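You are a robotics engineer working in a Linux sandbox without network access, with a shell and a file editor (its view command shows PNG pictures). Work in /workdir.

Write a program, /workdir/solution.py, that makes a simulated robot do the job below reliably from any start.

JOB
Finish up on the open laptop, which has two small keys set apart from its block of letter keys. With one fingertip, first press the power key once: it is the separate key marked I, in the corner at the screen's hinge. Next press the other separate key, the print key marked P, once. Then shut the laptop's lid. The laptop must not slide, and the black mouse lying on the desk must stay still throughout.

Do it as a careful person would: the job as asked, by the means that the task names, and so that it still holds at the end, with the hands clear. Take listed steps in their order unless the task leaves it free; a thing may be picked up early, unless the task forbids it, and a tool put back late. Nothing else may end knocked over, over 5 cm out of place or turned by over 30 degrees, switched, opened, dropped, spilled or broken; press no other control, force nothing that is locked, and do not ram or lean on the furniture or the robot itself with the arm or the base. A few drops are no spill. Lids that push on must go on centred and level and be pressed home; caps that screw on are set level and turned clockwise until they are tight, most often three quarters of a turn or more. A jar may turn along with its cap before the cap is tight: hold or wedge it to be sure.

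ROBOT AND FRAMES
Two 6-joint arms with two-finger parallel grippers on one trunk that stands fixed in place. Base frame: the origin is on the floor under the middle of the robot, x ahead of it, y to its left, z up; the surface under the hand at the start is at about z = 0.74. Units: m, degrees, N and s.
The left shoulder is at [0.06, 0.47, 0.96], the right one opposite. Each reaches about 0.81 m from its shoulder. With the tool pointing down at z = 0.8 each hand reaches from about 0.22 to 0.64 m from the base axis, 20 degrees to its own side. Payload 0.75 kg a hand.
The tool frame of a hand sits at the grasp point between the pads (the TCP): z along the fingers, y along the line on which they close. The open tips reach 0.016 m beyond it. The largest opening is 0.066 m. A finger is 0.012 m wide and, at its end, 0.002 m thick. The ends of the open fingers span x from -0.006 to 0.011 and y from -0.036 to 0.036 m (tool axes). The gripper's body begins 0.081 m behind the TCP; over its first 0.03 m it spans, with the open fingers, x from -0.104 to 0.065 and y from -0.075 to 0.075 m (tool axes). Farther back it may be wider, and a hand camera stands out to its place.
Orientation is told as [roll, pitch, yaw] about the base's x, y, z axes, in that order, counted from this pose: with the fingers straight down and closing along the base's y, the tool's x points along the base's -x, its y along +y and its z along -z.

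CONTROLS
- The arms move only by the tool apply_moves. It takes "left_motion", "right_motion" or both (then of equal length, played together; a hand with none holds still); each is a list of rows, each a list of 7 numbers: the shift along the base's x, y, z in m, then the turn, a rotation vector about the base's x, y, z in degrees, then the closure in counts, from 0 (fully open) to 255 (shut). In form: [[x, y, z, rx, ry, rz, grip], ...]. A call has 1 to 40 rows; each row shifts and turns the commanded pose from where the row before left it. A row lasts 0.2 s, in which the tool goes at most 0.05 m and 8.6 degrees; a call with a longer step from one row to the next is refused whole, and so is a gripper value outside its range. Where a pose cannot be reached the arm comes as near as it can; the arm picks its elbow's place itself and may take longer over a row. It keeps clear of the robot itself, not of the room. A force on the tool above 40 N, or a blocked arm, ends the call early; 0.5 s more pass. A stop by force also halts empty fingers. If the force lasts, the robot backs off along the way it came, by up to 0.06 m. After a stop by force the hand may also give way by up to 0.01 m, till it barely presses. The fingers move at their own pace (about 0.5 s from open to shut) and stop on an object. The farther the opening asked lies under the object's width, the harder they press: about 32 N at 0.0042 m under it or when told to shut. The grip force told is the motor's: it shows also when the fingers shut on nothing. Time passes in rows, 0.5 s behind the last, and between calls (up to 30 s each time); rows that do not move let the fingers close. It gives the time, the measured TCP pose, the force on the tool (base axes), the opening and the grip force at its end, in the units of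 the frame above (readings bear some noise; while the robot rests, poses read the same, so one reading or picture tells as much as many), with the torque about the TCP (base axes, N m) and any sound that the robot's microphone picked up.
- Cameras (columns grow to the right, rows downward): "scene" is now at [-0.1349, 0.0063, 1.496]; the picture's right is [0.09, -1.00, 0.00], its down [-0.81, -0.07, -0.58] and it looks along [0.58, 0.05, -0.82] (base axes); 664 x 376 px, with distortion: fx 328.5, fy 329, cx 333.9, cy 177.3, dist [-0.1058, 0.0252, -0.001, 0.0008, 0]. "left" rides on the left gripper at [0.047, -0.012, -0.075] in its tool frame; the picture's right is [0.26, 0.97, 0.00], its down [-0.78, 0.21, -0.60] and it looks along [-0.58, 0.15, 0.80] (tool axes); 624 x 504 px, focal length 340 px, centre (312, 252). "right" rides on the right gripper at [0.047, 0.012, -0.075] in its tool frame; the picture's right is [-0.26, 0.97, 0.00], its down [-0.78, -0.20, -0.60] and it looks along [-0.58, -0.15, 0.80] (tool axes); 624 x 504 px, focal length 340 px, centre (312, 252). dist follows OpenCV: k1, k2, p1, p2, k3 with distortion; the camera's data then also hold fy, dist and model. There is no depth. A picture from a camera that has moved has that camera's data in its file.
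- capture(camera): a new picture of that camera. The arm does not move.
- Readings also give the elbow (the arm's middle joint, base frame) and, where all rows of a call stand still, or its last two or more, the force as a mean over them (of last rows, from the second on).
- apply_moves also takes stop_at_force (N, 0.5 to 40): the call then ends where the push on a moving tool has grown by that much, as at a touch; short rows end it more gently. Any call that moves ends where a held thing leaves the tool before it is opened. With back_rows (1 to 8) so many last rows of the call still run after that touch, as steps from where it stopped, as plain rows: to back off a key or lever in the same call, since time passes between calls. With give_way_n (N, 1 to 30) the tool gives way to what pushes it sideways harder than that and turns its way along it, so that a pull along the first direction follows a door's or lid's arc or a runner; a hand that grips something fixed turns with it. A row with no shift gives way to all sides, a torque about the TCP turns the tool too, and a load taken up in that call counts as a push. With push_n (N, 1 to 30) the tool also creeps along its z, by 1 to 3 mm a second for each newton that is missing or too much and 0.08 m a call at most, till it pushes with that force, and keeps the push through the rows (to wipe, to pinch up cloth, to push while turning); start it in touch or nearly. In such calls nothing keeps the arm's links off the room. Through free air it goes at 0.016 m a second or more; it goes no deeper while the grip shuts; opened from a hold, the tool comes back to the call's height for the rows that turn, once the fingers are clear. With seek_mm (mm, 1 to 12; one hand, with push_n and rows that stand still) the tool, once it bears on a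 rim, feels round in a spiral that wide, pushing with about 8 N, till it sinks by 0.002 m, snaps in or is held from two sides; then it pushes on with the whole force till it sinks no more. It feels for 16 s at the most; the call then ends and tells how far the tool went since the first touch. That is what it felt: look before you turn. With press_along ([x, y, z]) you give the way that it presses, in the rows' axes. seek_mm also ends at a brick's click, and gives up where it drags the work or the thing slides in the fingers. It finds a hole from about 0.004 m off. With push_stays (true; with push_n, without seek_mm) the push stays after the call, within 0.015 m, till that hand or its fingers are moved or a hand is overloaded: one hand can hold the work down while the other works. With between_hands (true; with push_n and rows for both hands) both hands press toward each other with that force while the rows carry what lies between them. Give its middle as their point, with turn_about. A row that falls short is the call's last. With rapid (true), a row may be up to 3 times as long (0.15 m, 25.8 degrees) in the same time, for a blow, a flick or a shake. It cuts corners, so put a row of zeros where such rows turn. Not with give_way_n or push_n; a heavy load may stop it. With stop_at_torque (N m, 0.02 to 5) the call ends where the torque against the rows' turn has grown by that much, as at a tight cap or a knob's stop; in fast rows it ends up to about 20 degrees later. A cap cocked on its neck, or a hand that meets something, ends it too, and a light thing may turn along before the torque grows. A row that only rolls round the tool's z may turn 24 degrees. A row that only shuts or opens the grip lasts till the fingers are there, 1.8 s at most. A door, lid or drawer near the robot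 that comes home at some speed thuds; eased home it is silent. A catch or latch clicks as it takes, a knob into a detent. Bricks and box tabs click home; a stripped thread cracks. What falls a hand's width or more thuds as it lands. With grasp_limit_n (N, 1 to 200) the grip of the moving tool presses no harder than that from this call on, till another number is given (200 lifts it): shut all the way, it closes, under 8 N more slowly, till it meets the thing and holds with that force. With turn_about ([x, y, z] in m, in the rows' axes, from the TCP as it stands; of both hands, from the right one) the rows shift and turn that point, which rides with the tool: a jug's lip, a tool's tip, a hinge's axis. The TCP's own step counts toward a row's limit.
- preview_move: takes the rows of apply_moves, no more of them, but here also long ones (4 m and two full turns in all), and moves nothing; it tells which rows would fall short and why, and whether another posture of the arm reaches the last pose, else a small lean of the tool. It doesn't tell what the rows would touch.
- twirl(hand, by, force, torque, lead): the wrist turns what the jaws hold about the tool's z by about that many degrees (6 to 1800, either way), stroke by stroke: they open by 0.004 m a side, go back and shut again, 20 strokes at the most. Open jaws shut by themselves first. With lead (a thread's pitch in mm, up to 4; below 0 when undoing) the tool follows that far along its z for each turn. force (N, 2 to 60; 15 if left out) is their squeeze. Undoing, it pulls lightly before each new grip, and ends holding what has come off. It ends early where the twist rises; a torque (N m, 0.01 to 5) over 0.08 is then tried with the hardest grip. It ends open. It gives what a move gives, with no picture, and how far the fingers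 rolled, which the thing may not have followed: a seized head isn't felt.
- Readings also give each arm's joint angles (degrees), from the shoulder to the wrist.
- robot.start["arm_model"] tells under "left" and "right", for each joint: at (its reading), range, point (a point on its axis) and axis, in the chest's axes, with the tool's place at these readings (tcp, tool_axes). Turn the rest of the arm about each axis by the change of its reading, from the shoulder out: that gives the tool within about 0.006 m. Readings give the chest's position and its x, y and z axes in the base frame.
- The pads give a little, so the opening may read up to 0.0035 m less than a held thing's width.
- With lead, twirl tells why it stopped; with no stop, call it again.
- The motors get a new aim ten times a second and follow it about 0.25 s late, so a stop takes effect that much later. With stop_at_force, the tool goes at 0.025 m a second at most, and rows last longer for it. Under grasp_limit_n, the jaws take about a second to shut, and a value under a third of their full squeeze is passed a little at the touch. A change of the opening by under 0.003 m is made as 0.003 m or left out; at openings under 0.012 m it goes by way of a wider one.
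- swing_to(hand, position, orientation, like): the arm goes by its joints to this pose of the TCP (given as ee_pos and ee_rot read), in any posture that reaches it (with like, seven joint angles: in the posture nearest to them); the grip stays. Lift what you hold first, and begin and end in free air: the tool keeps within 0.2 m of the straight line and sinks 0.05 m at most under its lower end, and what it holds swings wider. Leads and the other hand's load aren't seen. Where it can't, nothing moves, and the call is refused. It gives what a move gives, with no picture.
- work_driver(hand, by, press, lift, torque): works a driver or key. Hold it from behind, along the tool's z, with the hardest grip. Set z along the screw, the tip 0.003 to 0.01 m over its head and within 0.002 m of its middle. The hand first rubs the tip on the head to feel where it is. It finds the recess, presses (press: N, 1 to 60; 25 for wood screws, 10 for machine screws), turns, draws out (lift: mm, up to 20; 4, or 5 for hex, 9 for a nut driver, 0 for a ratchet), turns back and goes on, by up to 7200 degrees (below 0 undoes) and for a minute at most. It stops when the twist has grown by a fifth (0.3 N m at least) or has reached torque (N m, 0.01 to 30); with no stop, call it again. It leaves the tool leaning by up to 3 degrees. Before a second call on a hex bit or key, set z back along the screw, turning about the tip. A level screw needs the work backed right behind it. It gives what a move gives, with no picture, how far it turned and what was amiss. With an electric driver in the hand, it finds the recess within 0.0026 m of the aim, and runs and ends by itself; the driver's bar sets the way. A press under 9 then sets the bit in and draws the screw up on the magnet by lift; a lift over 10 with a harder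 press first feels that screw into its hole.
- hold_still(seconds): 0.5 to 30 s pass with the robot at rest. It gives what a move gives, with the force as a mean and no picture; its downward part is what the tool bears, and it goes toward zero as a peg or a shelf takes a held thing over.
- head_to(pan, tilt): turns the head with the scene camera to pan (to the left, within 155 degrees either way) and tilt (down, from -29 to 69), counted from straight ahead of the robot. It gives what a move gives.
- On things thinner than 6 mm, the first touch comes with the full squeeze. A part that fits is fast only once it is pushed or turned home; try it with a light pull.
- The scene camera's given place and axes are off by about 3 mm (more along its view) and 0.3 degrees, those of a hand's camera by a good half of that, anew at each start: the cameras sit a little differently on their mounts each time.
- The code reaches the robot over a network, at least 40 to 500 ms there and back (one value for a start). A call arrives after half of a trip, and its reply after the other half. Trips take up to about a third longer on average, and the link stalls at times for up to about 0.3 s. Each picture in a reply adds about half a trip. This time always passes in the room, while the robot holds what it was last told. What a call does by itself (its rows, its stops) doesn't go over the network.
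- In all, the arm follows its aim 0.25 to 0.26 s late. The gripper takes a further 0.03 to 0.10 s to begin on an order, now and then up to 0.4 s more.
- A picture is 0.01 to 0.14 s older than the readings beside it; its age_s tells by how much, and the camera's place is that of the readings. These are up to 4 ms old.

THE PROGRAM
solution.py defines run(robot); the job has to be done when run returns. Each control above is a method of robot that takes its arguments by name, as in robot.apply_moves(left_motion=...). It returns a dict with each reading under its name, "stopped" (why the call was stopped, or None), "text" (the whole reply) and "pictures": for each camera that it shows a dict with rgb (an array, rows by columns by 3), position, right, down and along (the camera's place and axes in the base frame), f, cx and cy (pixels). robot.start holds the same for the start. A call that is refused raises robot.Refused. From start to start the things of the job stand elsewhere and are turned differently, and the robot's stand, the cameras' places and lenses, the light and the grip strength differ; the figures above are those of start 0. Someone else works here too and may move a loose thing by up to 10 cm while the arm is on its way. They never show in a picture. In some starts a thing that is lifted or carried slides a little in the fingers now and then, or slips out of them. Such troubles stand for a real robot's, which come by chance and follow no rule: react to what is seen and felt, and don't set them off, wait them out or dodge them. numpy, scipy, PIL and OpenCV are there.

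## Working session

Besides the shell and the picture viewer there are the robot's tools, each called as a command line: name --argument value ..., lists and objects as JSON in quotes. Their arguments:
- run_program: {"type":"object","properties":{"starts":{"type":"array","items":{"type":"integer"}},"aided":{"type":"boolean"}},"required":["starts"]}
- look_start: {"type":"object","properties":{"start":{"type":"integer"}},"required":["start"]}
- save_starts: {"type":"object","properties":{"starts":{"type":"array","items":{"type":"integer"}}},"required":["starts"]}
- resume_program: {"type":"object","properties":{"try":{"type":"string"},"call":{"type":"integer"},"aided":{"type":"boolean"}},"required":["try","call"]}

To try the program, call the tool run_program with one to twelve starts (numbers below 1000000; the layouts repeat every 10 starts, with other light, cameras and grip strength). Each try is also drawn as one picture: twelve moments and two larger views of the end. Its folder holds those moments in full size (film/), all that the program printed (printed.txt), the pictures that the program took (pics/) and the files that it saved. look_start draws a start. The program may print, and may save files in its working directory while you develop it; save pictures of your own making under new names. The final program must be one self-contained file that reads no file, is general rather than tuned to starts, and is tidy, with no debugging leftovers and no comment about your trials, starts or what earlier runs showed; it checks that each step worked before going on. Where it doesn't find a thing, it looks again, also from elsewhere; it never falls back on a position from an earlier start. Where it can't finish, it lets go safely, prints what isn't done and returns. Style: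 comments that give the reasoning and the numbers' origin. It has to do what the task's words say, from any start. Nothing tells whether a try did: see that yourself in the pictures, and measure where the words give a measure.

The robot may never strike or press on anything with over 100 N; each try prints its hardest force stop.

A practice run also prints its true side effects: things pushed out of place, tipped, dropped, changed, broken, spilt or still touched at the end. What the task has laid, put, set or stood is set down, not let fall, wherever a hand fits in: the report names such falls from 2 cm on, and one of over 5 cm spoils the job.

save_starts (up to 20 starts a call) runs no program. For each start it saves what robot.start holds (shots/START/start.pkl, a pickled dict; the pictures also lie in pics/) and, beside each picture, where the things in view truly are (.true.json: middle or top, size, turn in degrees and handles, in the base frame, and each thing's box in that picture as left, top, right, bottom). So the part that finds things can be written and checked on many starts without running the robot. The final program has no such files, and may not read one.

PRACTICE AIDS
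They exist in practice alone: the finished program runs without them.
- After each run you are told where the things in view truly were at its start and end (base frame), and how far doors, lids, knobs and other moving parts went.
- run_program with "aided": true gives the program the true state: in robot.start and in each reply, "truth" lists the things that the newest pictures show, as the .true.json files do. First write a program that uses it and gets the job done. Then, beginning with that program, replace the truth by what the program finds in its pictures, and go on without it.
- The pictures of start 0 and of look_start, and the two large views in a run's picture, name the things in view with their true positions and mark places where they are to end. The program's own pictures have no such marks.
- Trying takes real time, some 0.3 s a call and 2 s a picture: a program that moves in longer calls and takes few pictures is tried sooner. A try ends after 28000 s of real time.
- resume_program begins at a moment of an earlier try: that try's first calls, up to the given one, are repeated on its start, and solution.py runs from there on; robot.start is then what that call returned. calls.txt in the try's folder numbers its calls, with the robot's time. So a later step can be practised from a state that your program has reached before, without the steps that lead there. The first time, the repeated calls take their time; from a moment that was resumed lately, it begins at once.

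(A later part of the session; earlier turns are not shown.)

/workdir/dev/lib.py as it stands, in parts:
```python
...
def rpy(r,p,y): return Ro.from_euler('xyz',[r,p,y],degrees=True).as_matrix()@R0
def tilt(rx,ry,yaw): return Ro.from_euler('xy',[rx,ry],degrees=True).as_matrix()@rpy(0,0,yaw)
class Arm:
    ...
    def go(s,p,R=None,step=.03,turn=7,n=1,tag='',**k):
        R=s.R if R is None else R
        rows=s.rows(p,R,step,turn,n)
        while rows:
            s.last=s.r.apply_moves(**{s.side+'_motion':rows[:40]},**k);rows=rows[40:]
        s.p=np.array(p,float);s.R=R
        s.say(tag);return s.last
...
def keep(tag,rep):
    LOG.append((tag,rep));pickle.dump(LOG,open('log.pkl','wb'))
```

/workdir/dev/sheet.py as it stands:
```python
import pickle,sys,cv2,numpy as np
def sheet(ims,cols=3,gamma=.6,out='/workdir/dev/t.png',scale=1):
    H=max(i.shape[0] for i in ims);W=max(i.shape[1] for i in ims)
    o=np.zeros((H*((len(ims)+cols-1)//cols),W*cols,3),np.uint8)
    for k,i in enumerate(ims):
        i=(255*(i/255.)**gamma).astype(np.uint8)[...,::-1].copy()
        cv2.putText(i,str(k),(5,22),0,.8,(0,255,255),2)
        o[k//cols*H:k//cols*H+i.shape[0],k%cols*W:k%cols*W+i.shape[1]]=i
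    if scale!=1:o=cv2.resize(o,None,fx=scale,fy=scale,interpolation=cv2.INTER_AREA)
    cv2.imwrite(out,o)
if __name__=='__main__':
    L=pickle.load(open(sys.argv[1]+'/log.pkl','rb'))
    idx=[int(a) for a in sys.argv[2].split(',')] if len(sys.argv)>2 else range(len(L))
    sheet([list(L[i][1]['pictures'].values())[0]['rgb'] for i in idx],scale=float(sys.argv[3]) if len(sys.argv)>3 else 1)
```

View /workdir/dev/t.png

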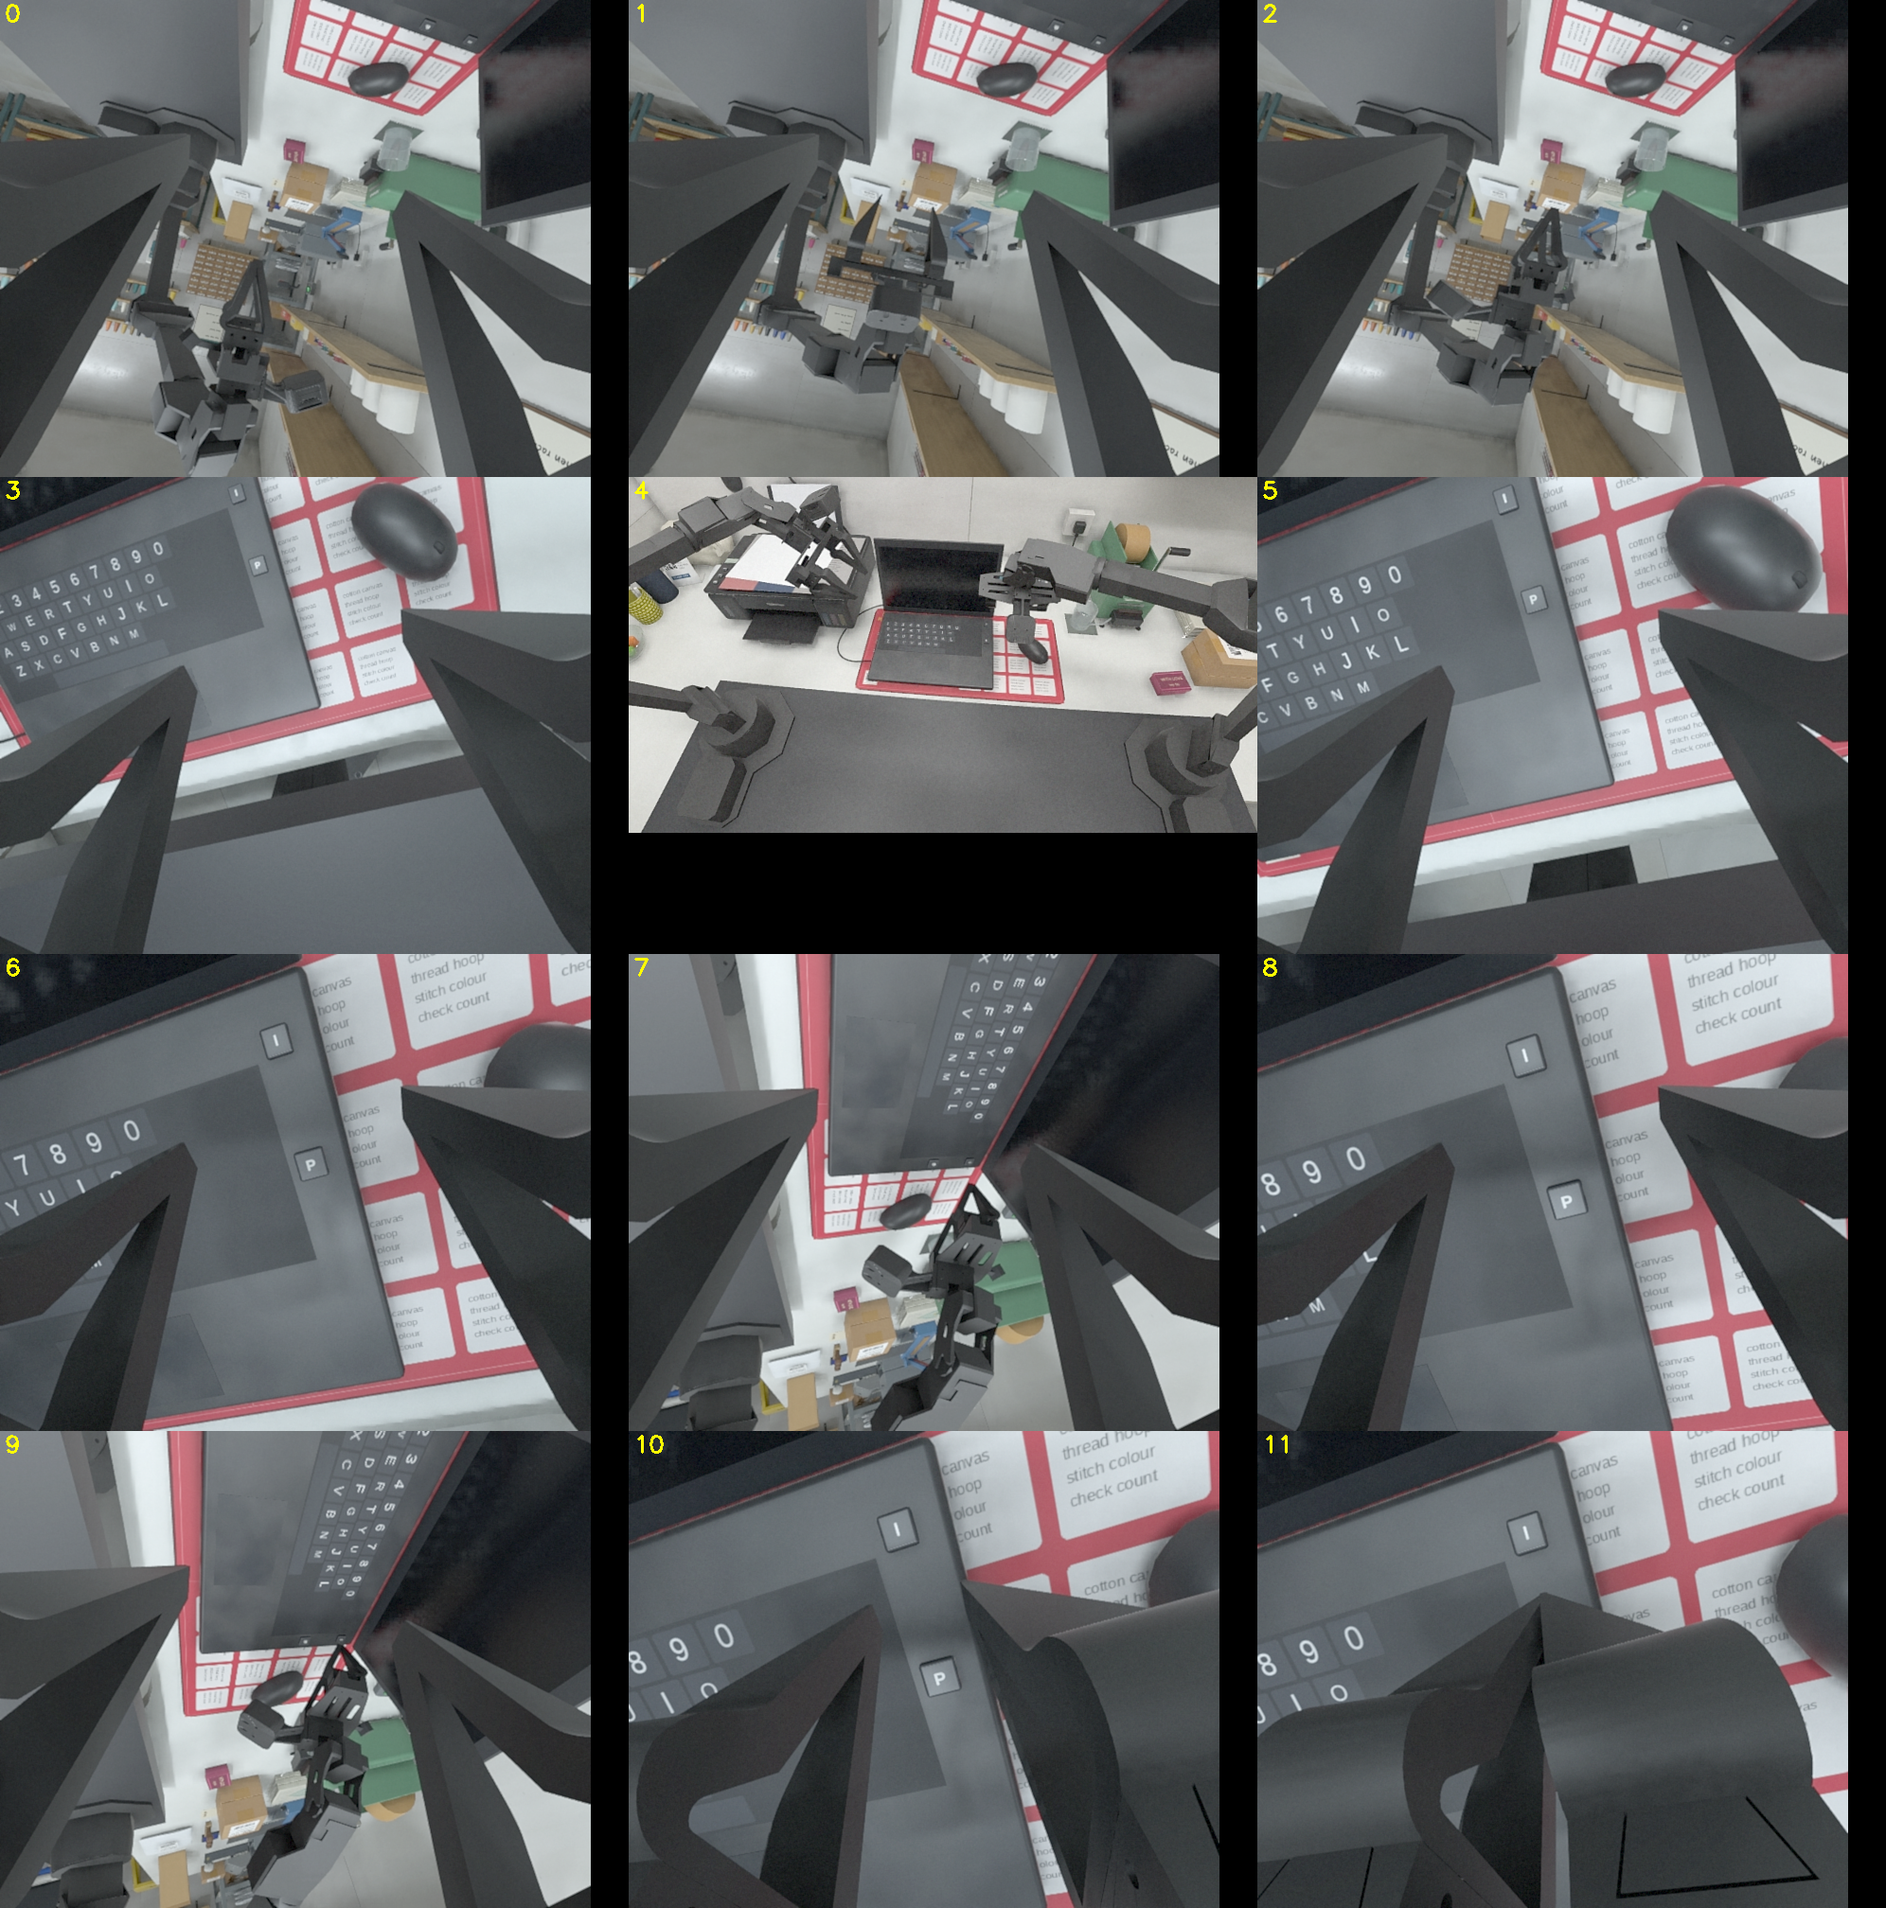

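```bash
cd /workdir; cat > dev/rect.py <<'E'
import pickle,cv2,numpy as np,sys
sys.path.insert(0,'/workdir/dev')
from lib import *
def proj(cam,P):
    d=(np.asarray(P,float)-cam['position'])@np.array([cam['right'],cam['down'],cam['along']]).T
    x,y=d[...,0]/d[...,2],d[...,1]/d[...,2]
    if 'dist' in cam:
        k1,k2,p1,p2,k3=cam['dist'];r2=x*x+y*y;k=1+r2*(k1+r2*(k2+r2*k3))
        x,y=x*k+2*p1*x*y+p2*(r2+2*x*x),y*k+p1*(r2+2*y*y)+2*p2*x*y
    return np.stack([cam['f']*x+cam['cx'],cam.get('fy',cam['f'])*y+cam['cy']],-1)
def rect(cam,c=(.38,.08),z=.759,res=.0005,hx=.15,hy=.2):
    xs=c[0]+np.arange(hx,-hx,-res);ys=c[1]+np.arange(hy,-hy,-res)
    X,Y=np.meshgrid(xs,ys,indexing='ij')
    uv=proj(cam,np.stack([X,Y,X*0+z],-1)).astype(np.float32)
    return cv2.remap(cam['rgb'],uv[...,0],uv[...,1],cv2.INTER_CUBIC)
if __name__=='__main__':
    from sheet import sheet
    L=pickle.load(open('runs/002_start0/log.pkl','rb'))
    print(L[3][1].keys()); print(L[3][1]['pictures']['right'].keys())
    sheet([rect(list(L[i][1]['pictures'].values())[0]) for i in (3,4,5,7)],cols=2)
E
python3 dev/rect.py
```

```text
dict_keys(['stopped', 'text', 'taken', 'truth', 'pictures'])
dict_keys(['position', 'right', 'down', 'along', 'f', 'cx', 'cy', 'age_s', 'rgb'])
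```

View /workdir/dev/t.png

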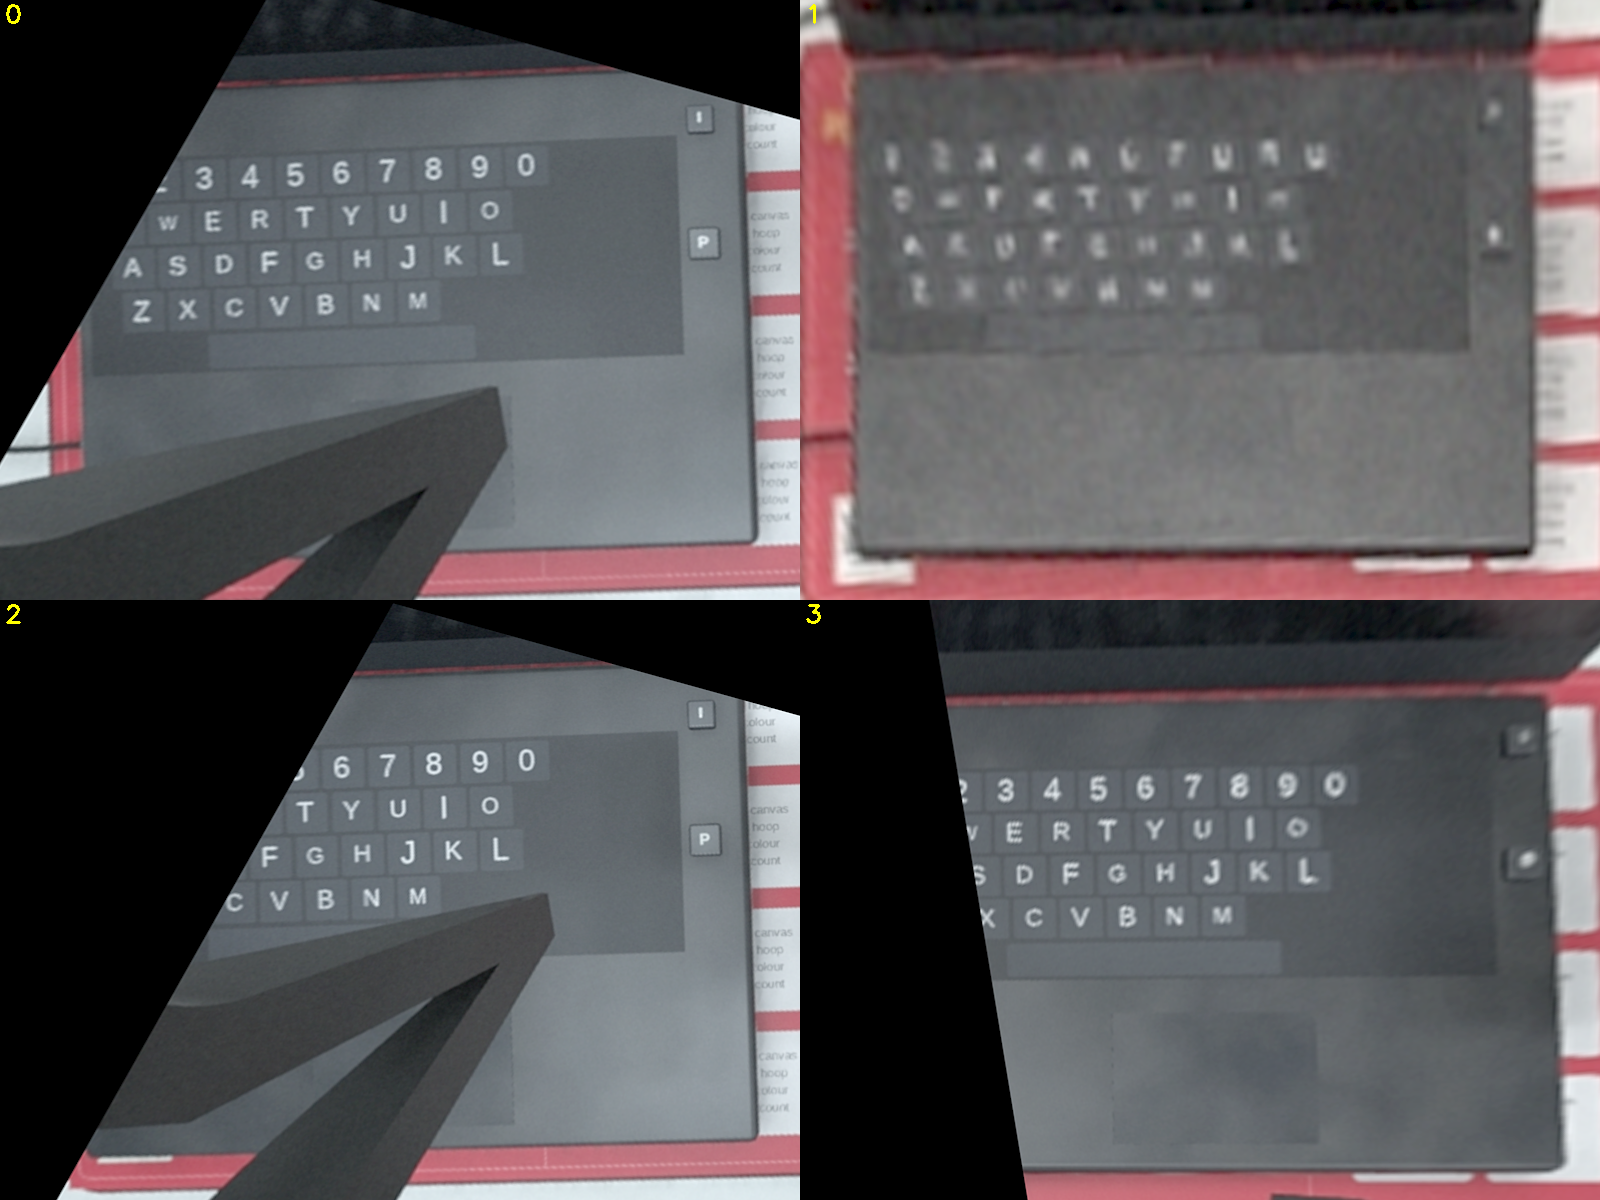

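```bash
cd /workdir; cat > dev/avg.py <<'E'
import json
from rect import *
acc=0
for s in range(20):
    d=pickle.load(open(f'shots/{s}/start.pkl','rb'))
    T={t['name']:t for t in json.load(open(f'shots/{s}/pics/000_scene.true.json'))['things']}
    c=T['laptop']['centre'];cam=d['pictures']['scene']
    acc=acc+rect(cam,c[:2]).astype(float)/20
    print(s,d['left_ee_pos'],d['right_ee_pos'],d['right_ee_rot'],cam['position'],cam['f'],cam['rgb'].shape,d['head pan, tilt'],d['pictures']['right']['f'],d['pictures']['right']['rgb'].shape)
cv2.imwrite('dev/t.png',(255*(acc/255)**.6)[...,::-1])
g=acc.mean(2).astype(np.float32)
th=g-cv2.GaussianBlur(g,(0,0),20)
th=cv2.GaussianBlur(th,(0,0),5)
from scipy import ndimage as ni
pk=np.argwhere((th==ni.maximum_filter(th,25))&(th>4))
P=np.c_[.15-pk[:,0]*.0005,.2-pk[:,1]*.0005]
P=P[(abs(P[:,0])<.11)&(abs(P[:,1])<.165)]
for x0 in (.071,.049,.027,.005):
    r=P[abs(P[:,0]-x0)<.008];r=r[r[:,1]>-.1];r=r[np.argsort(-r[:,1])]
    print(r[:,0].mean().round(4),len(r),np.polyfit(range(len(r)),r[:,1],1))
print(P[P[:,1]<-.1])
E
python3 dev/avg.py
```

```text
0 [0.2621, 0.1253, 1.1054] [0.2724, -0.0999, 1.1259] [-0.5, 0.3, 0.0] [-0.1349  0.0063  1.496 ] 328.5 (376, 664, 3) [5.0, 54.7] 340.0 (504, 624, 3)
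1 [0.2719, 0.1026, 1.1286] [0.2751, -0.0915, 1.1049] [-0.6, 0.4, 0.0] [-0.122  -0.0049  1.5166] 298.7 (376, 664, 3) [-3.3, 39.8] 340.0 (504, 624, 3)
2 [0.2771, 0.0874, 1.1049] [0.2635, -0.1217, 1.1052] [-0.5, 0.3, 0.2] [-0.1276  0.0007  1.5057] 334.0 (376, 664, 3) [0.6, 47.3] 340.0 (504, 624, 3)
3 [0.27, 0.1072, 1.1047] [0.2662, -0.1147, 1.1052] [-0.6, 0.1, 0.0] [-0.1365  0.0172  1.4962] 331.4 (376, 664, 3) [13.7, 54.5] 340.0 (504, 624, 3)
4 [0.2609, 0.1276, 1.1059] [0.2767, -0.0871, 1.1051] [-0.6, 0.3, 0.0] [-0.1364  0.0219  1.498 ] 279.1 (376, 664, 3) [17.3, 53.1] 340.0 (504, 624, 3)
5 [0.3117, 0.1686, 1.1054] [0.2714, -0.1006, 1.1048] [-0.5, 0.5, 0.1] [-0.1249 -0.002   1.5105] 332.7 (376, 664, 3) [-1.4, 44.0] 340.0 (504, 624, 3)
6 [0.2784, 0.0817, 1.1045] [0.2607, -0.1273, 1.1386] [-0.7, 0.2, -0.1] [-0.1285 -0.0204  1.5087] 354.3 (376, 664, 3) [-14.6, 45.3] 340.0 (504, 624, 3)
7 [0.2677, 0.1119, 1.1052] [0.2698, -0.1066, 1.1046] [-0.6, 0.3, 0.0] [-0.1277 -0.0029  1.5057] 347.9 (376, 664, 3) [-2.1, 47.3] 340.0 (504, 624, 3)
8 [0.2904, 0.2039, 1.1533] [0.2824, -0.0677, 1.105] [-0.5, 0.3, 0.1] [-0.128   0.0032  1.5053] 333.0 (376, 664, 3) [2.3, 47.7] 340.0 (504, 624, 3)
9 [0.2724, 0.1002, 1.1048] [0.2626, -0.1237, 1.1055] [-0.5, 0.3, 0.0] [-0.1262 -0.0237  1.5146] 275.8 (376, 664, 3) [-16.3, 41.1] 340.0 (504, 624, 3)
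10 [0.263, 0.1235, 1.1052] [0.2797, -0.0768, 1.1045] [-0.6, 0.4, 0.0] [-0.1276 -0.007   1.5063] 337.5 (376, 664, 3) [-5.1, 46.9] 340.0 (504, 624, 3)
11 [0.307, 0.1776, 1.1364] [0.2792, -0.0777, 1.1047] [-0.6, 0.4, 0.1] [-0.1325  0.0116  1.4998] 359.1 (376, 664, 3) [8.9, 51.8] 340.0 (504, 624, 3)
12 [0.2821, 0.0684, 1.1049] [0.3082, -0.1746, 1.1055] [-0.5, 0.4, 0.0] [-0.1333 -0.001   1.4976] 348.8 (376, 664, 3) [-0.8, 53.5] 340.0 (504, 624, 3)
13 [0.2649, 0.1189, 1.1052] [0.2683, -0.1106, 1.1375] [-0.6, 0.3, 0.0] [-0.1363 -0.0028  1.494 ] 333.4 (376, 664, 3) [-2.2, 56.3] 340.0 (504, 624, 3)
14 [0.3058, 0.1802, 1.106] [0.277, -0.087, 1.1051] [-0.6, 0.3, 0.0] [-0.1227 -0.0085  1.5157] 311.5 (376, 664, 3) [-5.8, 40.4] 340.0 (504, 624, 3)
15 [0.2717, 0.1028, 1.1049] [0.2685, -0.1085, 1.1048] [-0.6, 0.5, 0.1] [-0.1243 -0.0012  1.5116] 330.3 (376, 664, 3) [-0.8, 43.2] 340.0 (504, 624, 3)
16 [0.2813, 0.0706, 1.1047] [0.2607, -0.1273, 1.1053] [-0.5, 0.2, -0.1] [-0.1324 -0.0222  1.5034] 344.4 (376, 664, 3) [-16.6, 49.1] 340.0 (504, 624, 3)
17 [0.3118, 0.1688, 1.1058] [0.2655, -0.117, 1.105] [-0.7, 0.4, 0.0] [-0.1256  0.0051  1.5072] 349.8 (376, 664, 3) [3.6, 45.7] 340.0 (504, 624, 3)
18 [0.3334, 0.2533, 1.1062] [0.2791, -0.0792, 1.1048] [-0.6, 0.4, 0.0] [-0.1301  0.027   1.5092] 337.2 (376, 664, 3) [19.3, 44.9] 340.0 (504, 624, 3)
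19 [0.2686, 0.11, 1.1048] [0.2777, -0.0844, 1.105] [-0.6, 0.3, 0.0] [-0.1322 -0.0204  1.5029] 325.2 (376, 664, 3) [-15.2, 49.4] 340.0 (504, 624, 3)
0.0748 10 [-0.0233  0.1488]
0.0527 9 [-0.0234  0.1449]
0.0301 9 [-0.0235  0.1412]
0.0075 7 [-0.0235  0.1365]
[[ 0.0975 -0.148 ]
 [ 0.0345 -0.147 ]
 [-0.008  -0.1435]
 [-0.031  -0.108 ]][ WARN:0@1.944] global loadsave.cpp:1063 imwrite_ Unsupported depth image for selected encoder is fallbacked to CV_8U.
```

```bash
cd /workdir; cat > dev/tips.py <<'E'
from rect import *
from sheet import sheet
ims=[]
def nominal(rep,cam,pts):
    p=np.array(rep['right_ee_pos']);R=rpy(*rep['right_ee_rot'])
    A=np.array([cam['right'],cam['down'],cam['along']])
    print((cam['position']-p)@R,(A@R).round(3).tolist())
    return proj(cam,p+pts@R.T)-.5
pts=np.array([[x,y,.016] for y in(-.033,.033) for x in(-.006,.006)])
for s in (0,2,3,4,5,6):
    d=pickle.load(open(f'shots/{s}/start.pkl','rb'));cam=d['pictures']['right']
    uv=nominal(d,cam,pts)
    for x0,y0 in((150,170),(390,110)):
        c=cv2.resize(cam['rgb'][y0:y0+90,x0:x0+90],None,fx=4,fy=4,interpolation=cv2.INTER_CUBIC)
        for u,v in uv: cv2.circle(c,(int((u-x0+.5)*4),int((v-y0+.5)*4)),3,(255,0,0),-1)
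        ims.append(c)
print(uv)
sheet(ims,cols=4,gamma=.45,scale=.8)
E
python3 dev/tips.py
```

```text
[ 0.048   0.0127 -0.0757] [[-0.254, 0.967, -0.001], [-0.777, -0.205, -0.596], [-0.576, -0.151, 0.803]]
[ 0.0471  0.0132 -0.0755] [[-0.255, 0.967, 0.001], [-0.776, -0.205, -0.596], [-0.576, -0.153, 0.803]]
[ 0.0466  0.0129 -0.0759] [[-0.255, 0.967, -0.0], [-0.777, -0.205, -0.596], [-0.576, -0.152, 0.803]]
[ 0.0479  0.0128 -0.0757] [[-0.255, 0.967, 0.001], [-0.775, -0.204, -0.598], [-0.578, -0.154, 0.802]]
[ 0.0478  0.0123 -0.0757] [[-0.256, 0.967, -0.0], [-0.775, -0.205, -0.598], [-0.578, -0.153, 0.802]]
[ 0.0472  0.0115 -0.076 ] [[-0.256, 0.967, -0.001], [-0.777, -0.206, -0.595], [-0.575, -0.152, 0.804]]
[[221.5067 238.5952]
 [205.5592 207.3666]
 [426.8383 191.6834]
 [424.215  153.7081]]
```

View /workdir/dev/t.png

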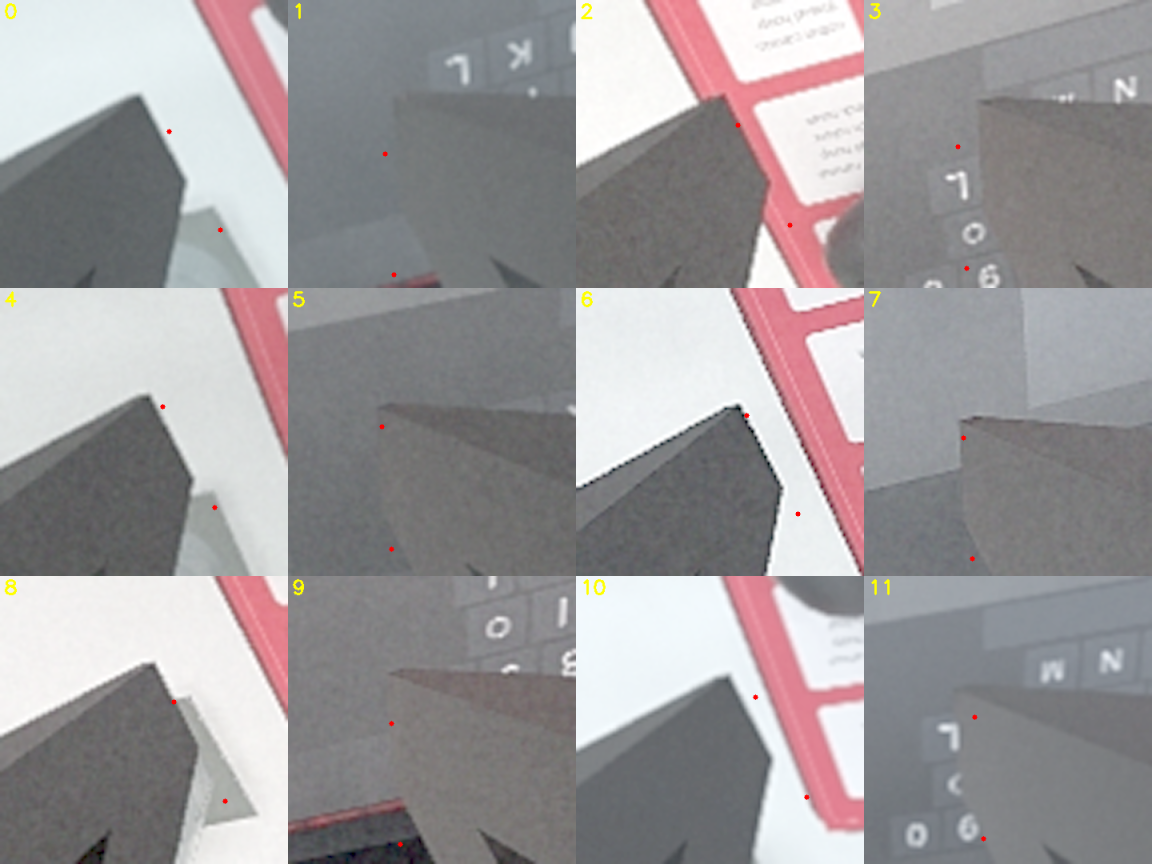

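```bash
cd /workdir; cat > dev/vis.py <<'E'
import cv2
import numpy as np
from scipy.optimize import least_squares
from scipy.spatial import cKDTree
from scipy.spatial.transform import Rotation

DECK_Z=0.759
POWER_KEY=np.array([0.092,-0.150,0.003])
PRINT_KEY=np.array([0.030,-0.150,0.003])
LETTERS=[[0.0728-0.0224*r,0.1474-0.004*r-0.0234*c,0.0005] for r,n in enumerate((10,9,9,7)) for c in range(n)]
GLYPHS=np.array(LETTERS+[POWER_KEY,PRINT_KEY])

def pose(rotation,position):
    m=np.eye(4);m[:3,:3]=rotation;m[:3,3]=position
    return m
def turn(axes,angles): return Rotation.from_euler(axes,angles,degrees=True).as_matrix()
def carry(m,points): return np.asarray(points,float)@m[:3,:3].T+m[:3,3]
inv=np.linalg.inv
def camera_pose(pic): 
    return pose(Rotation.from_matrix(np.array([pic['right'],pic['down'],pic['along']]).T).as_matrix(),pic['position'])
def project(pic,camera,points):
    d=carry(inv(camera),points)
    depth=np.maximum(d[...,2],1e-3)
    x,y=np.clip(d[...,0]/depth,-2,2),np.clip(d[...,1]/depth,-2,2)
    k1,k2,p1,p2,k3=pic.get('dist',(0,)*5)
    r2=x*x+y*y;k=1+r2*(k1+r2*(k2+r2*k3))
    x,y=x*k+2*p1*x*y+p2*(r2+2*x*x),y*k+p1*(r2+2*y*y)+2*p2*x*y
    return np.stack([pic['f']*x+pic['cx']-.5,pic.get('fy',pic['f'])*y+pic['cy']-.5],-1)
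def plan_view(pic,camera,image,xs,ys,z=0.):
    X,Y=np.meshgrid(xs,ys,indexing='ij')
    uv=project(pic,camera,np.stack([X,Y,np.full_like(X,z)],-1)).astype(np.float32)
    return cv2.remap(image.astype(np.float32),uv[...,0],uv[...,1],cv2.INTER_LINEAR)

def find_marks(pic,camera,margin,dbg=None):
    cell=.0005
    xs=np.arange(-0.01-margin,0.105+margin,cell);ys=np.arange(-0.165-margin,0.165+margin,cell)
    grey=plan_view(pic,camera,pic['rgb'].mean(2),xs,ys)
    seen=cv2.erode((grey>0).astype(np.uint8),np.ones((7,7),np.uint8))
    grey=cv2.GaussianBlur(grey,(0,0),.8)
    ground=cv2.blur(cv2.morphologyEx(grey,cv2.MORPH_OPEN,np.ones((17,17),np.uint8)),(5,5))
    lift=(grey-ground)/(ground+15)
    n,labels,stats,_=cv2.connectedComponentsWithStats((lift>0.3).astype(np.uint8))
    marks=[]
    for i in range(1,n):
        c,r,w,h,area=stats[i]
        if not(8<=h<=32 and w<=32 and area>=12) or not seen[r:r+h,c:c+w].all(): continue
        part=np.where(labels[r:r+h,c:c+w]==i,lift[r:r+h,c:c+w],0)
        if part.max()<.5: continue
        rows,cols=np.nonzero(part>.5*np.percentile(part[part>0],90))
        marks.append([xs[r]+cell*(rows.min()+rows.max())/2,ys[c]+cell*(cols.min()+cols.max())/2,0.])
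    if dbg is not None: dbg.update(grey=grey,lift=lift,xs=xs,ys=ys)
    return np.array(marks).reshape(-1,3)

def fit_camera(pic,start,points,pixels,tilt_weight=1.):
    def moved(v): return pose(Rotation.from_rotvec(v[:3]).as_matrix()@start[:3,:3],start[:3,3]+v[3:])
    def miss(v): return np.r_[(project(pic,moved(v),points)-pixels).ravel(),v[:3]*10*tilt_weight]
    return moved(least_squares(miss,np.zeros(6),loss='soft_l1',x_scale=[1,1,1,.15,.15,.15]).x)

def pair(pic,camera,pixels,gate):
    want=project(pic,camera,GLYPHS)
    gap,near=cKDTree(pixels).query(want)
    gap=gap*carry(inv(camera),GLYPHS)[:,2]/pic['f']
    ok=np.nonzero(gap<gate)[0]
    return ok,near[ok],gap[ok]

def locate(pic,guess,reach,dbg=None):
    marks=find_marks(pic,guess,reach,dbg)
    if len(marks)<6: return None
    pixels=project(pic,guess,marks)
    tree=cKDTree(marks[:,:2]);trials=[]
    for yaw in ((-8,-4,0,4,8) if reach>.012 else (0,)):
        model=GLYPHS@turn('z',yaw).T
        shifts=(marks[:,None]-model[None]).reshape(-1,3)[:,:2]
        shifts=shifts[np.linalg.norm(shifts,axis=1)<reach]
        if not len(shifts): continue
        gap=tree.query(model[None,:,:2]+shifts[:,None])[0]
        score=np.exp(-(gap/.005)**2).sum(1)
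        trials+=[(s,yaw,t) for s,t in zip(score,shifts)]
    trials.sort(key=lambda t:-t[0])
    tried=[];best=None
    for s,yaw,shift in trials:
        if any(np.linalg.norm(shift-t)<.012 for t in tried): continue
        tried.append(shift)
        camera=inv(pose(turn('z',yaw),[*shift,0]))@guess
        for gate in(.008,.006,.003,.002):
            ok,near,gap=pair(pic,camera,pixels,gate)
            if len(ok)<6: break
            camera=fit_camera(pic,camera,GLYPHS[ok],pixels[near])
        else:
            ok,near,gap=pair(pic,camera,pixels,.0015)
            score=len(ok)+3*(ok>=len(LETTERS)).sum()
            if best is None or score>best[0]: best=(score,camera,ok,pixels[near],gap)
        if len(tried)>=6: break
    return best
E
cat > dev/t1.py <<'E'
import pickle,time
from vis import *
np.set_printoptions(precision=4,suppress=True,linewidth=170)
L=pickle.load(open('runs/002_start0/log.pkl','rb'))
lap=pose(np.eye(3),[.38,.08,.759])
for i in (3,5,6,7,8,9,10,11):
    pic=list(L[i][1]['pictures'].values())[0]
    g=inv(lap)@camera_pose(pic);t=time.time();dbg={}
    b=locate(pic,g,.06,dbg)
    if b is None: print(i,None);continue
    b=locate(pic,b[1],.008)
    c=b[1]
    print(i,len(b[2]),b[2][-2:],'rms',(b[4]**2).mean()**.5*1e3,(c[:3,3]-g[:3,3])*1e3,Rotation.from_matrix(c[:3,:3]@g[:3,:3].T).as_rotvec(degrees=True),round(time.time()-t,2))
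E
python3 dev/t1.py
```

```text
3 34 [35 36] rms 0.5946711954571863 [0.8642 0.8935 3.0936] [ 0.3593  0.239  -2.1218] 0.38
5 22 [35 36] rms 0.524010865807673 [ 2.2146 -0.298  -0.299 ] [ 0.6904  0.7646 -1.7983] 0.27
6 8 [35 36] rms 0.39631357961996494 [ 1.2667 -0.0417 -3.7991] [ 0.8849  0.7268 -1.704 ] 0.26
7 28 [34 36] rms 0.45963403015333976 [-4.3426 -1.2721 -9.3218] [ 1.2138 -3.6685 -0.1474] 0.26
8 None
9 28 [34 36] rms 0.45848565387974033 [-4.2042 -1.9119 -7.8108] [ 1.3896 -3.5471 -0.1449] 0.26
10 6 [35 36] rms 0.41993713039331537 [ 0.7638 -0.6733 -4.9312] [ 1.173   0.9255 -1.6364] 0.15
11 None
```

```bash
cd /workdir; cat dev/lib.py dev/vis.py > solution.py; cat >> solution.py <<'E'
TIP=np.array([0,.034,.016])
def run(robot):
    R=Arm(robot,'right');L=Arm(robot,'left')
    T={t['name']:t for t in robot.start['truth']}
    c=T['laptop']['centre'];lap=pose(np.eye(3),[c[0],c[1],.759])
    L.go([.22,.32,1.12])
    Rp=tilt(12,-22,180)
    def cap(tag):
        r=robot.capture(camera='right');r['reading']={k:v for k,v in R.last.items() if k not in('pictures','truth')};keep(tag,r);return r
    cap('turn')
    for a in (45,90,135):
        R.go([.28,-.14,1.08],rpy(0,0,a));cap('turn')
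    st={'fix':np.eye(4)}
    def look(reach):
        r=cap('look');pic=r['pictures']['right'];read=camera_pose(pic)
        tool=pose(R.pose()[1],R.pose()[0]);mount=inv(tool)@read
        g=st['fix']@inv(lap)@read
        b=locate(pic,g,reach)
        if b is not None and reach>.01: b=locate(pic,b[1],.008)
        if b is not None:
            st['fix']=b[1]@inv(inv(lap)@read);g=b[1]
        tip=carry(g@inv(mount),TIP)
        tr={t['name']:t.get('now') for t in r['truth']}
        rd=carry(inv(lap)@tool,TIP)
        print('   look',None if b is None else len(b[2]),'tip',(tip*1e3).round(1),'read tip',(rd*1e3).round(1),'rot',Rotation.from_matrix(st['fix'][:3,:3]).as_rotvec(degrees=True).round(1),tr.get('laptop power key'),tr.get('laptop print key'),[l for l in R.last['text'].split('\n') if 'sound' in l or 'hear' in l])
        return tip
    R.go(carry(lap,POWER_KEY+[-.06,.02,.16])-Rp@TIP,Rp);tip=look(.06)
    for key in (POWER_KEY,PRINT_KEY):
        for off in ([-.02,0,.08],[-.005,0,.045],[0,0,.025],[0,0,.015],[0,0,.008]):
            if key is PRINT_KEY and off[2]>.05: continue
            R.go(R.p+key+off-tip,step=.015);tip=look(.01)
        for i in range(11):
            R.go(R.p+[0,0,-.002]);tip=look(.01)
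        R.go(R.p+[0,0,.07],step=.02);tip=look(.01)
    keep('scene',robot.capture(camera='scene'))
E
```

```text
(no output)
```

run_program --starts '[0]' --aided true

```text
start 0: the program ran to its end; ended at 64 s after 77 calls; force stops 0; side effects: none; picture: runs/003_start0/film.png
truly, at the start (base frame, m): laptop power key middle [0.472, -0.07, 0.759], slid to -0.0 (shut 0.0, open 0.003); laptop print key middle [0.41, -0.07, 0.759], slid to -0.0 (shut 0.0, open 0.003); laptop lid middle [0.524, 0.08, 0.88], turned to 100.2 degrees (shut 0.0, open 105.0); mouse middle [0.397, -0.207, 0.76], turned 130.0 degrees; laptop middle [0.38, 0.08, 0.751], turned -90.0 degrees; desk mat middle [0.38, 0.0, 0.741], turned -90.0 degrees; laptop cord middle [0.513, 0.225, 0.745]
truly, at the end (base frame, m): laptop print key middle [0.413, -0.068, 0.759], slid to -0.0 (shut 0.0, open 0.003); laptop lid middle [0.527, 0.084, 0.88], turned to 100.9 degrees (shut 0.0, open 105.0); mouse middle [0.4, -0.206, 0.76], turned 131.0 degrees; desk mat middle [0.382, 0.001, 0.741], turned -89.0 degrees; laptop middle [0.382, 0.082, 0.751], turned -89.0 degrees; laptop cord middle [0.513, 0.226, 0.745]; bank card middle [0.69, -0.12, 0.74], turned 8.0 degrees; brush water cup middle [0.515, -0.365, 0.781], turned 0.0 degrees; card reader middle [0.72, -0.236, 0.767], turned -90.0 degrees
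truly, parts that move: laptop power key slides from 0 (shut) to 3 (open) mm: -0 at the start, -0 to 3 on the way, -0 at the end; laptop print key slides from 0 (shut) to 3 (open) mm: -0 at the start, -0 to 3 on the way, -0 at the end; laptop lid turns from 0 (shut) to 105 (open) degrees: 100.2 at the start, 100.2 to 100.9 on the way, 100.9 at the end
look 9 tip [  27.7 -149.8    5.4] read tip [  32.8 -149.2    3.6] rot [-0.   0.7 -2.1] None 0.0012 []
 right t 49.5 cmd [ 0.4093 -0.036   0.7762] err mm [-4.5 -2.7  5.5] rot err [-1.6  0.9 -0.1] F [-5.8, -5.5, 6.8] w 0.0657 None []
   look 9 tip [  28.5 -149.5    2.9] read tip [  32.9 -149.2    2.3] rot [ 0.3  0.7 -1.9] None 0.0024 ['heard: click']
 right t 50.9 cmd [ 0.4093 -0.036   0.7742] err mm [-4.2 -2.7  6.5] rot err [-1.5  0.8 -0.2] F [-2.6, -3.2, 9.3] w 0.0659 None []
   look 9 tip [  28.4 -149.6    1.7] read tip [  33.2 -149.2    1.3] rot [ 0.3  0.6 -1.9] None 0.003 []
 right t 52.2 cmd [ 0.4093 -0.036   0.7722] err mm [-4.  -2.6  8.3] rot err [-1.4  0.7 -0.3] F [-5.9, -5.1, 11.8] w 0.0659 None []
   look 9 tip [  28.2 -149.5    1.4] read tip [  33.4 -149.1    1.1] rot [ 0.3  0.6 -2. ] None 0.003 []
 right t 53.7 cmd [ 0.4093 -0.036   0.7702] err mm [-3.4 -2.5 10.7] rot err [-1.3  0.6 -0.2] F [-3.7, -4.5, 12.5] w 0.0659 None []
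   look 9 tip [  28.7 -149.6    1.9] read tip [  34.1 -148.9    1.4] rot [ 0.3  0.6 -1.9] None 0.003 []
 right t 55.1 cmd [ 0.4093 -0.036   0.7682] err mm [-3.  -2.2 12.5] rot err [-1.2  0.4 -0.2] F [-2.0, -0.4, 14.6] w 0.0659 None []
   look 9 tip [  28.7 -150.2    2.3] read tip [  34.6 -148.6    1.2] rot [ 0.3  0.4 -2.1] None 0.003 []
 right t 56.5 cmd [ 0.4093 -0.036   0.7662] err mm [-2.8 -2.1 14.2] rot err [-1.2  0.3 -0.2] F [-6.4, -5.1, 17.8] w 0.0659 None []
   look 9 tip [  28.8 -149.6    1.4] read tip [  34.8 -148.5    0.9] rot [ 0.4  0.6 -2.1] None 0.003 []
 right t 58.0 cmd [ 0.4093 -0.036   0.7642] err mm [-2.7 -2.  16.1] rot err [-1.1  0.3 -0. ] F [-7.7, -7.5, 19.0] w 0.0659 None []
   look 9 tip [  28.3 -149.8    2.1] read tip [  35.  -148.3    0.8] rot [ 0.2  0.6 -2.2] None 0.003 []
 right t 59.4 cmd [ 0.4093 -0.036   0.7622] err mm [-2.2 -1.5 18.4] rot err [-1.  -0.   0.2] F [-10.3, -10.4, 18.8] w 0.0659 None []
   look 9 tip [  28.2 -150.     1.4] read tip [  35.7 -147.8    1.1] rot [ 0.4  0.7 -2.3] None 0.003 []
 right t 60.8 cmd [ 0.4093 -0.036   0.7602] err mm [-1.3 -0.6 20.3] rot err [-0.9 -0.2  0.2] F [-12.1, -14.6, 22.1] w 0.0659 None []
   look 9 tip [  29.  -149.4    0.7] read tip [  36.7 -146.8    1. ] rot [ 0.5  0.7 -2.4] None 0.003 []
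 right t 62.8 cmd [ 0.4093 -0.036   0.8302] err mm [ -7.6  -9.3 -22.8] rot err [-3.6  2.3 -0.1] F [-1.1, -0.4, -8.6] w 0.0659 None []
   look 14 tip [  22.8 -157.5   27.1] read tip [  29.4 -156.5   28.9] rot [ 0.7  0.7 -2.4] None -0.0 ['heard: click, click, click']
```

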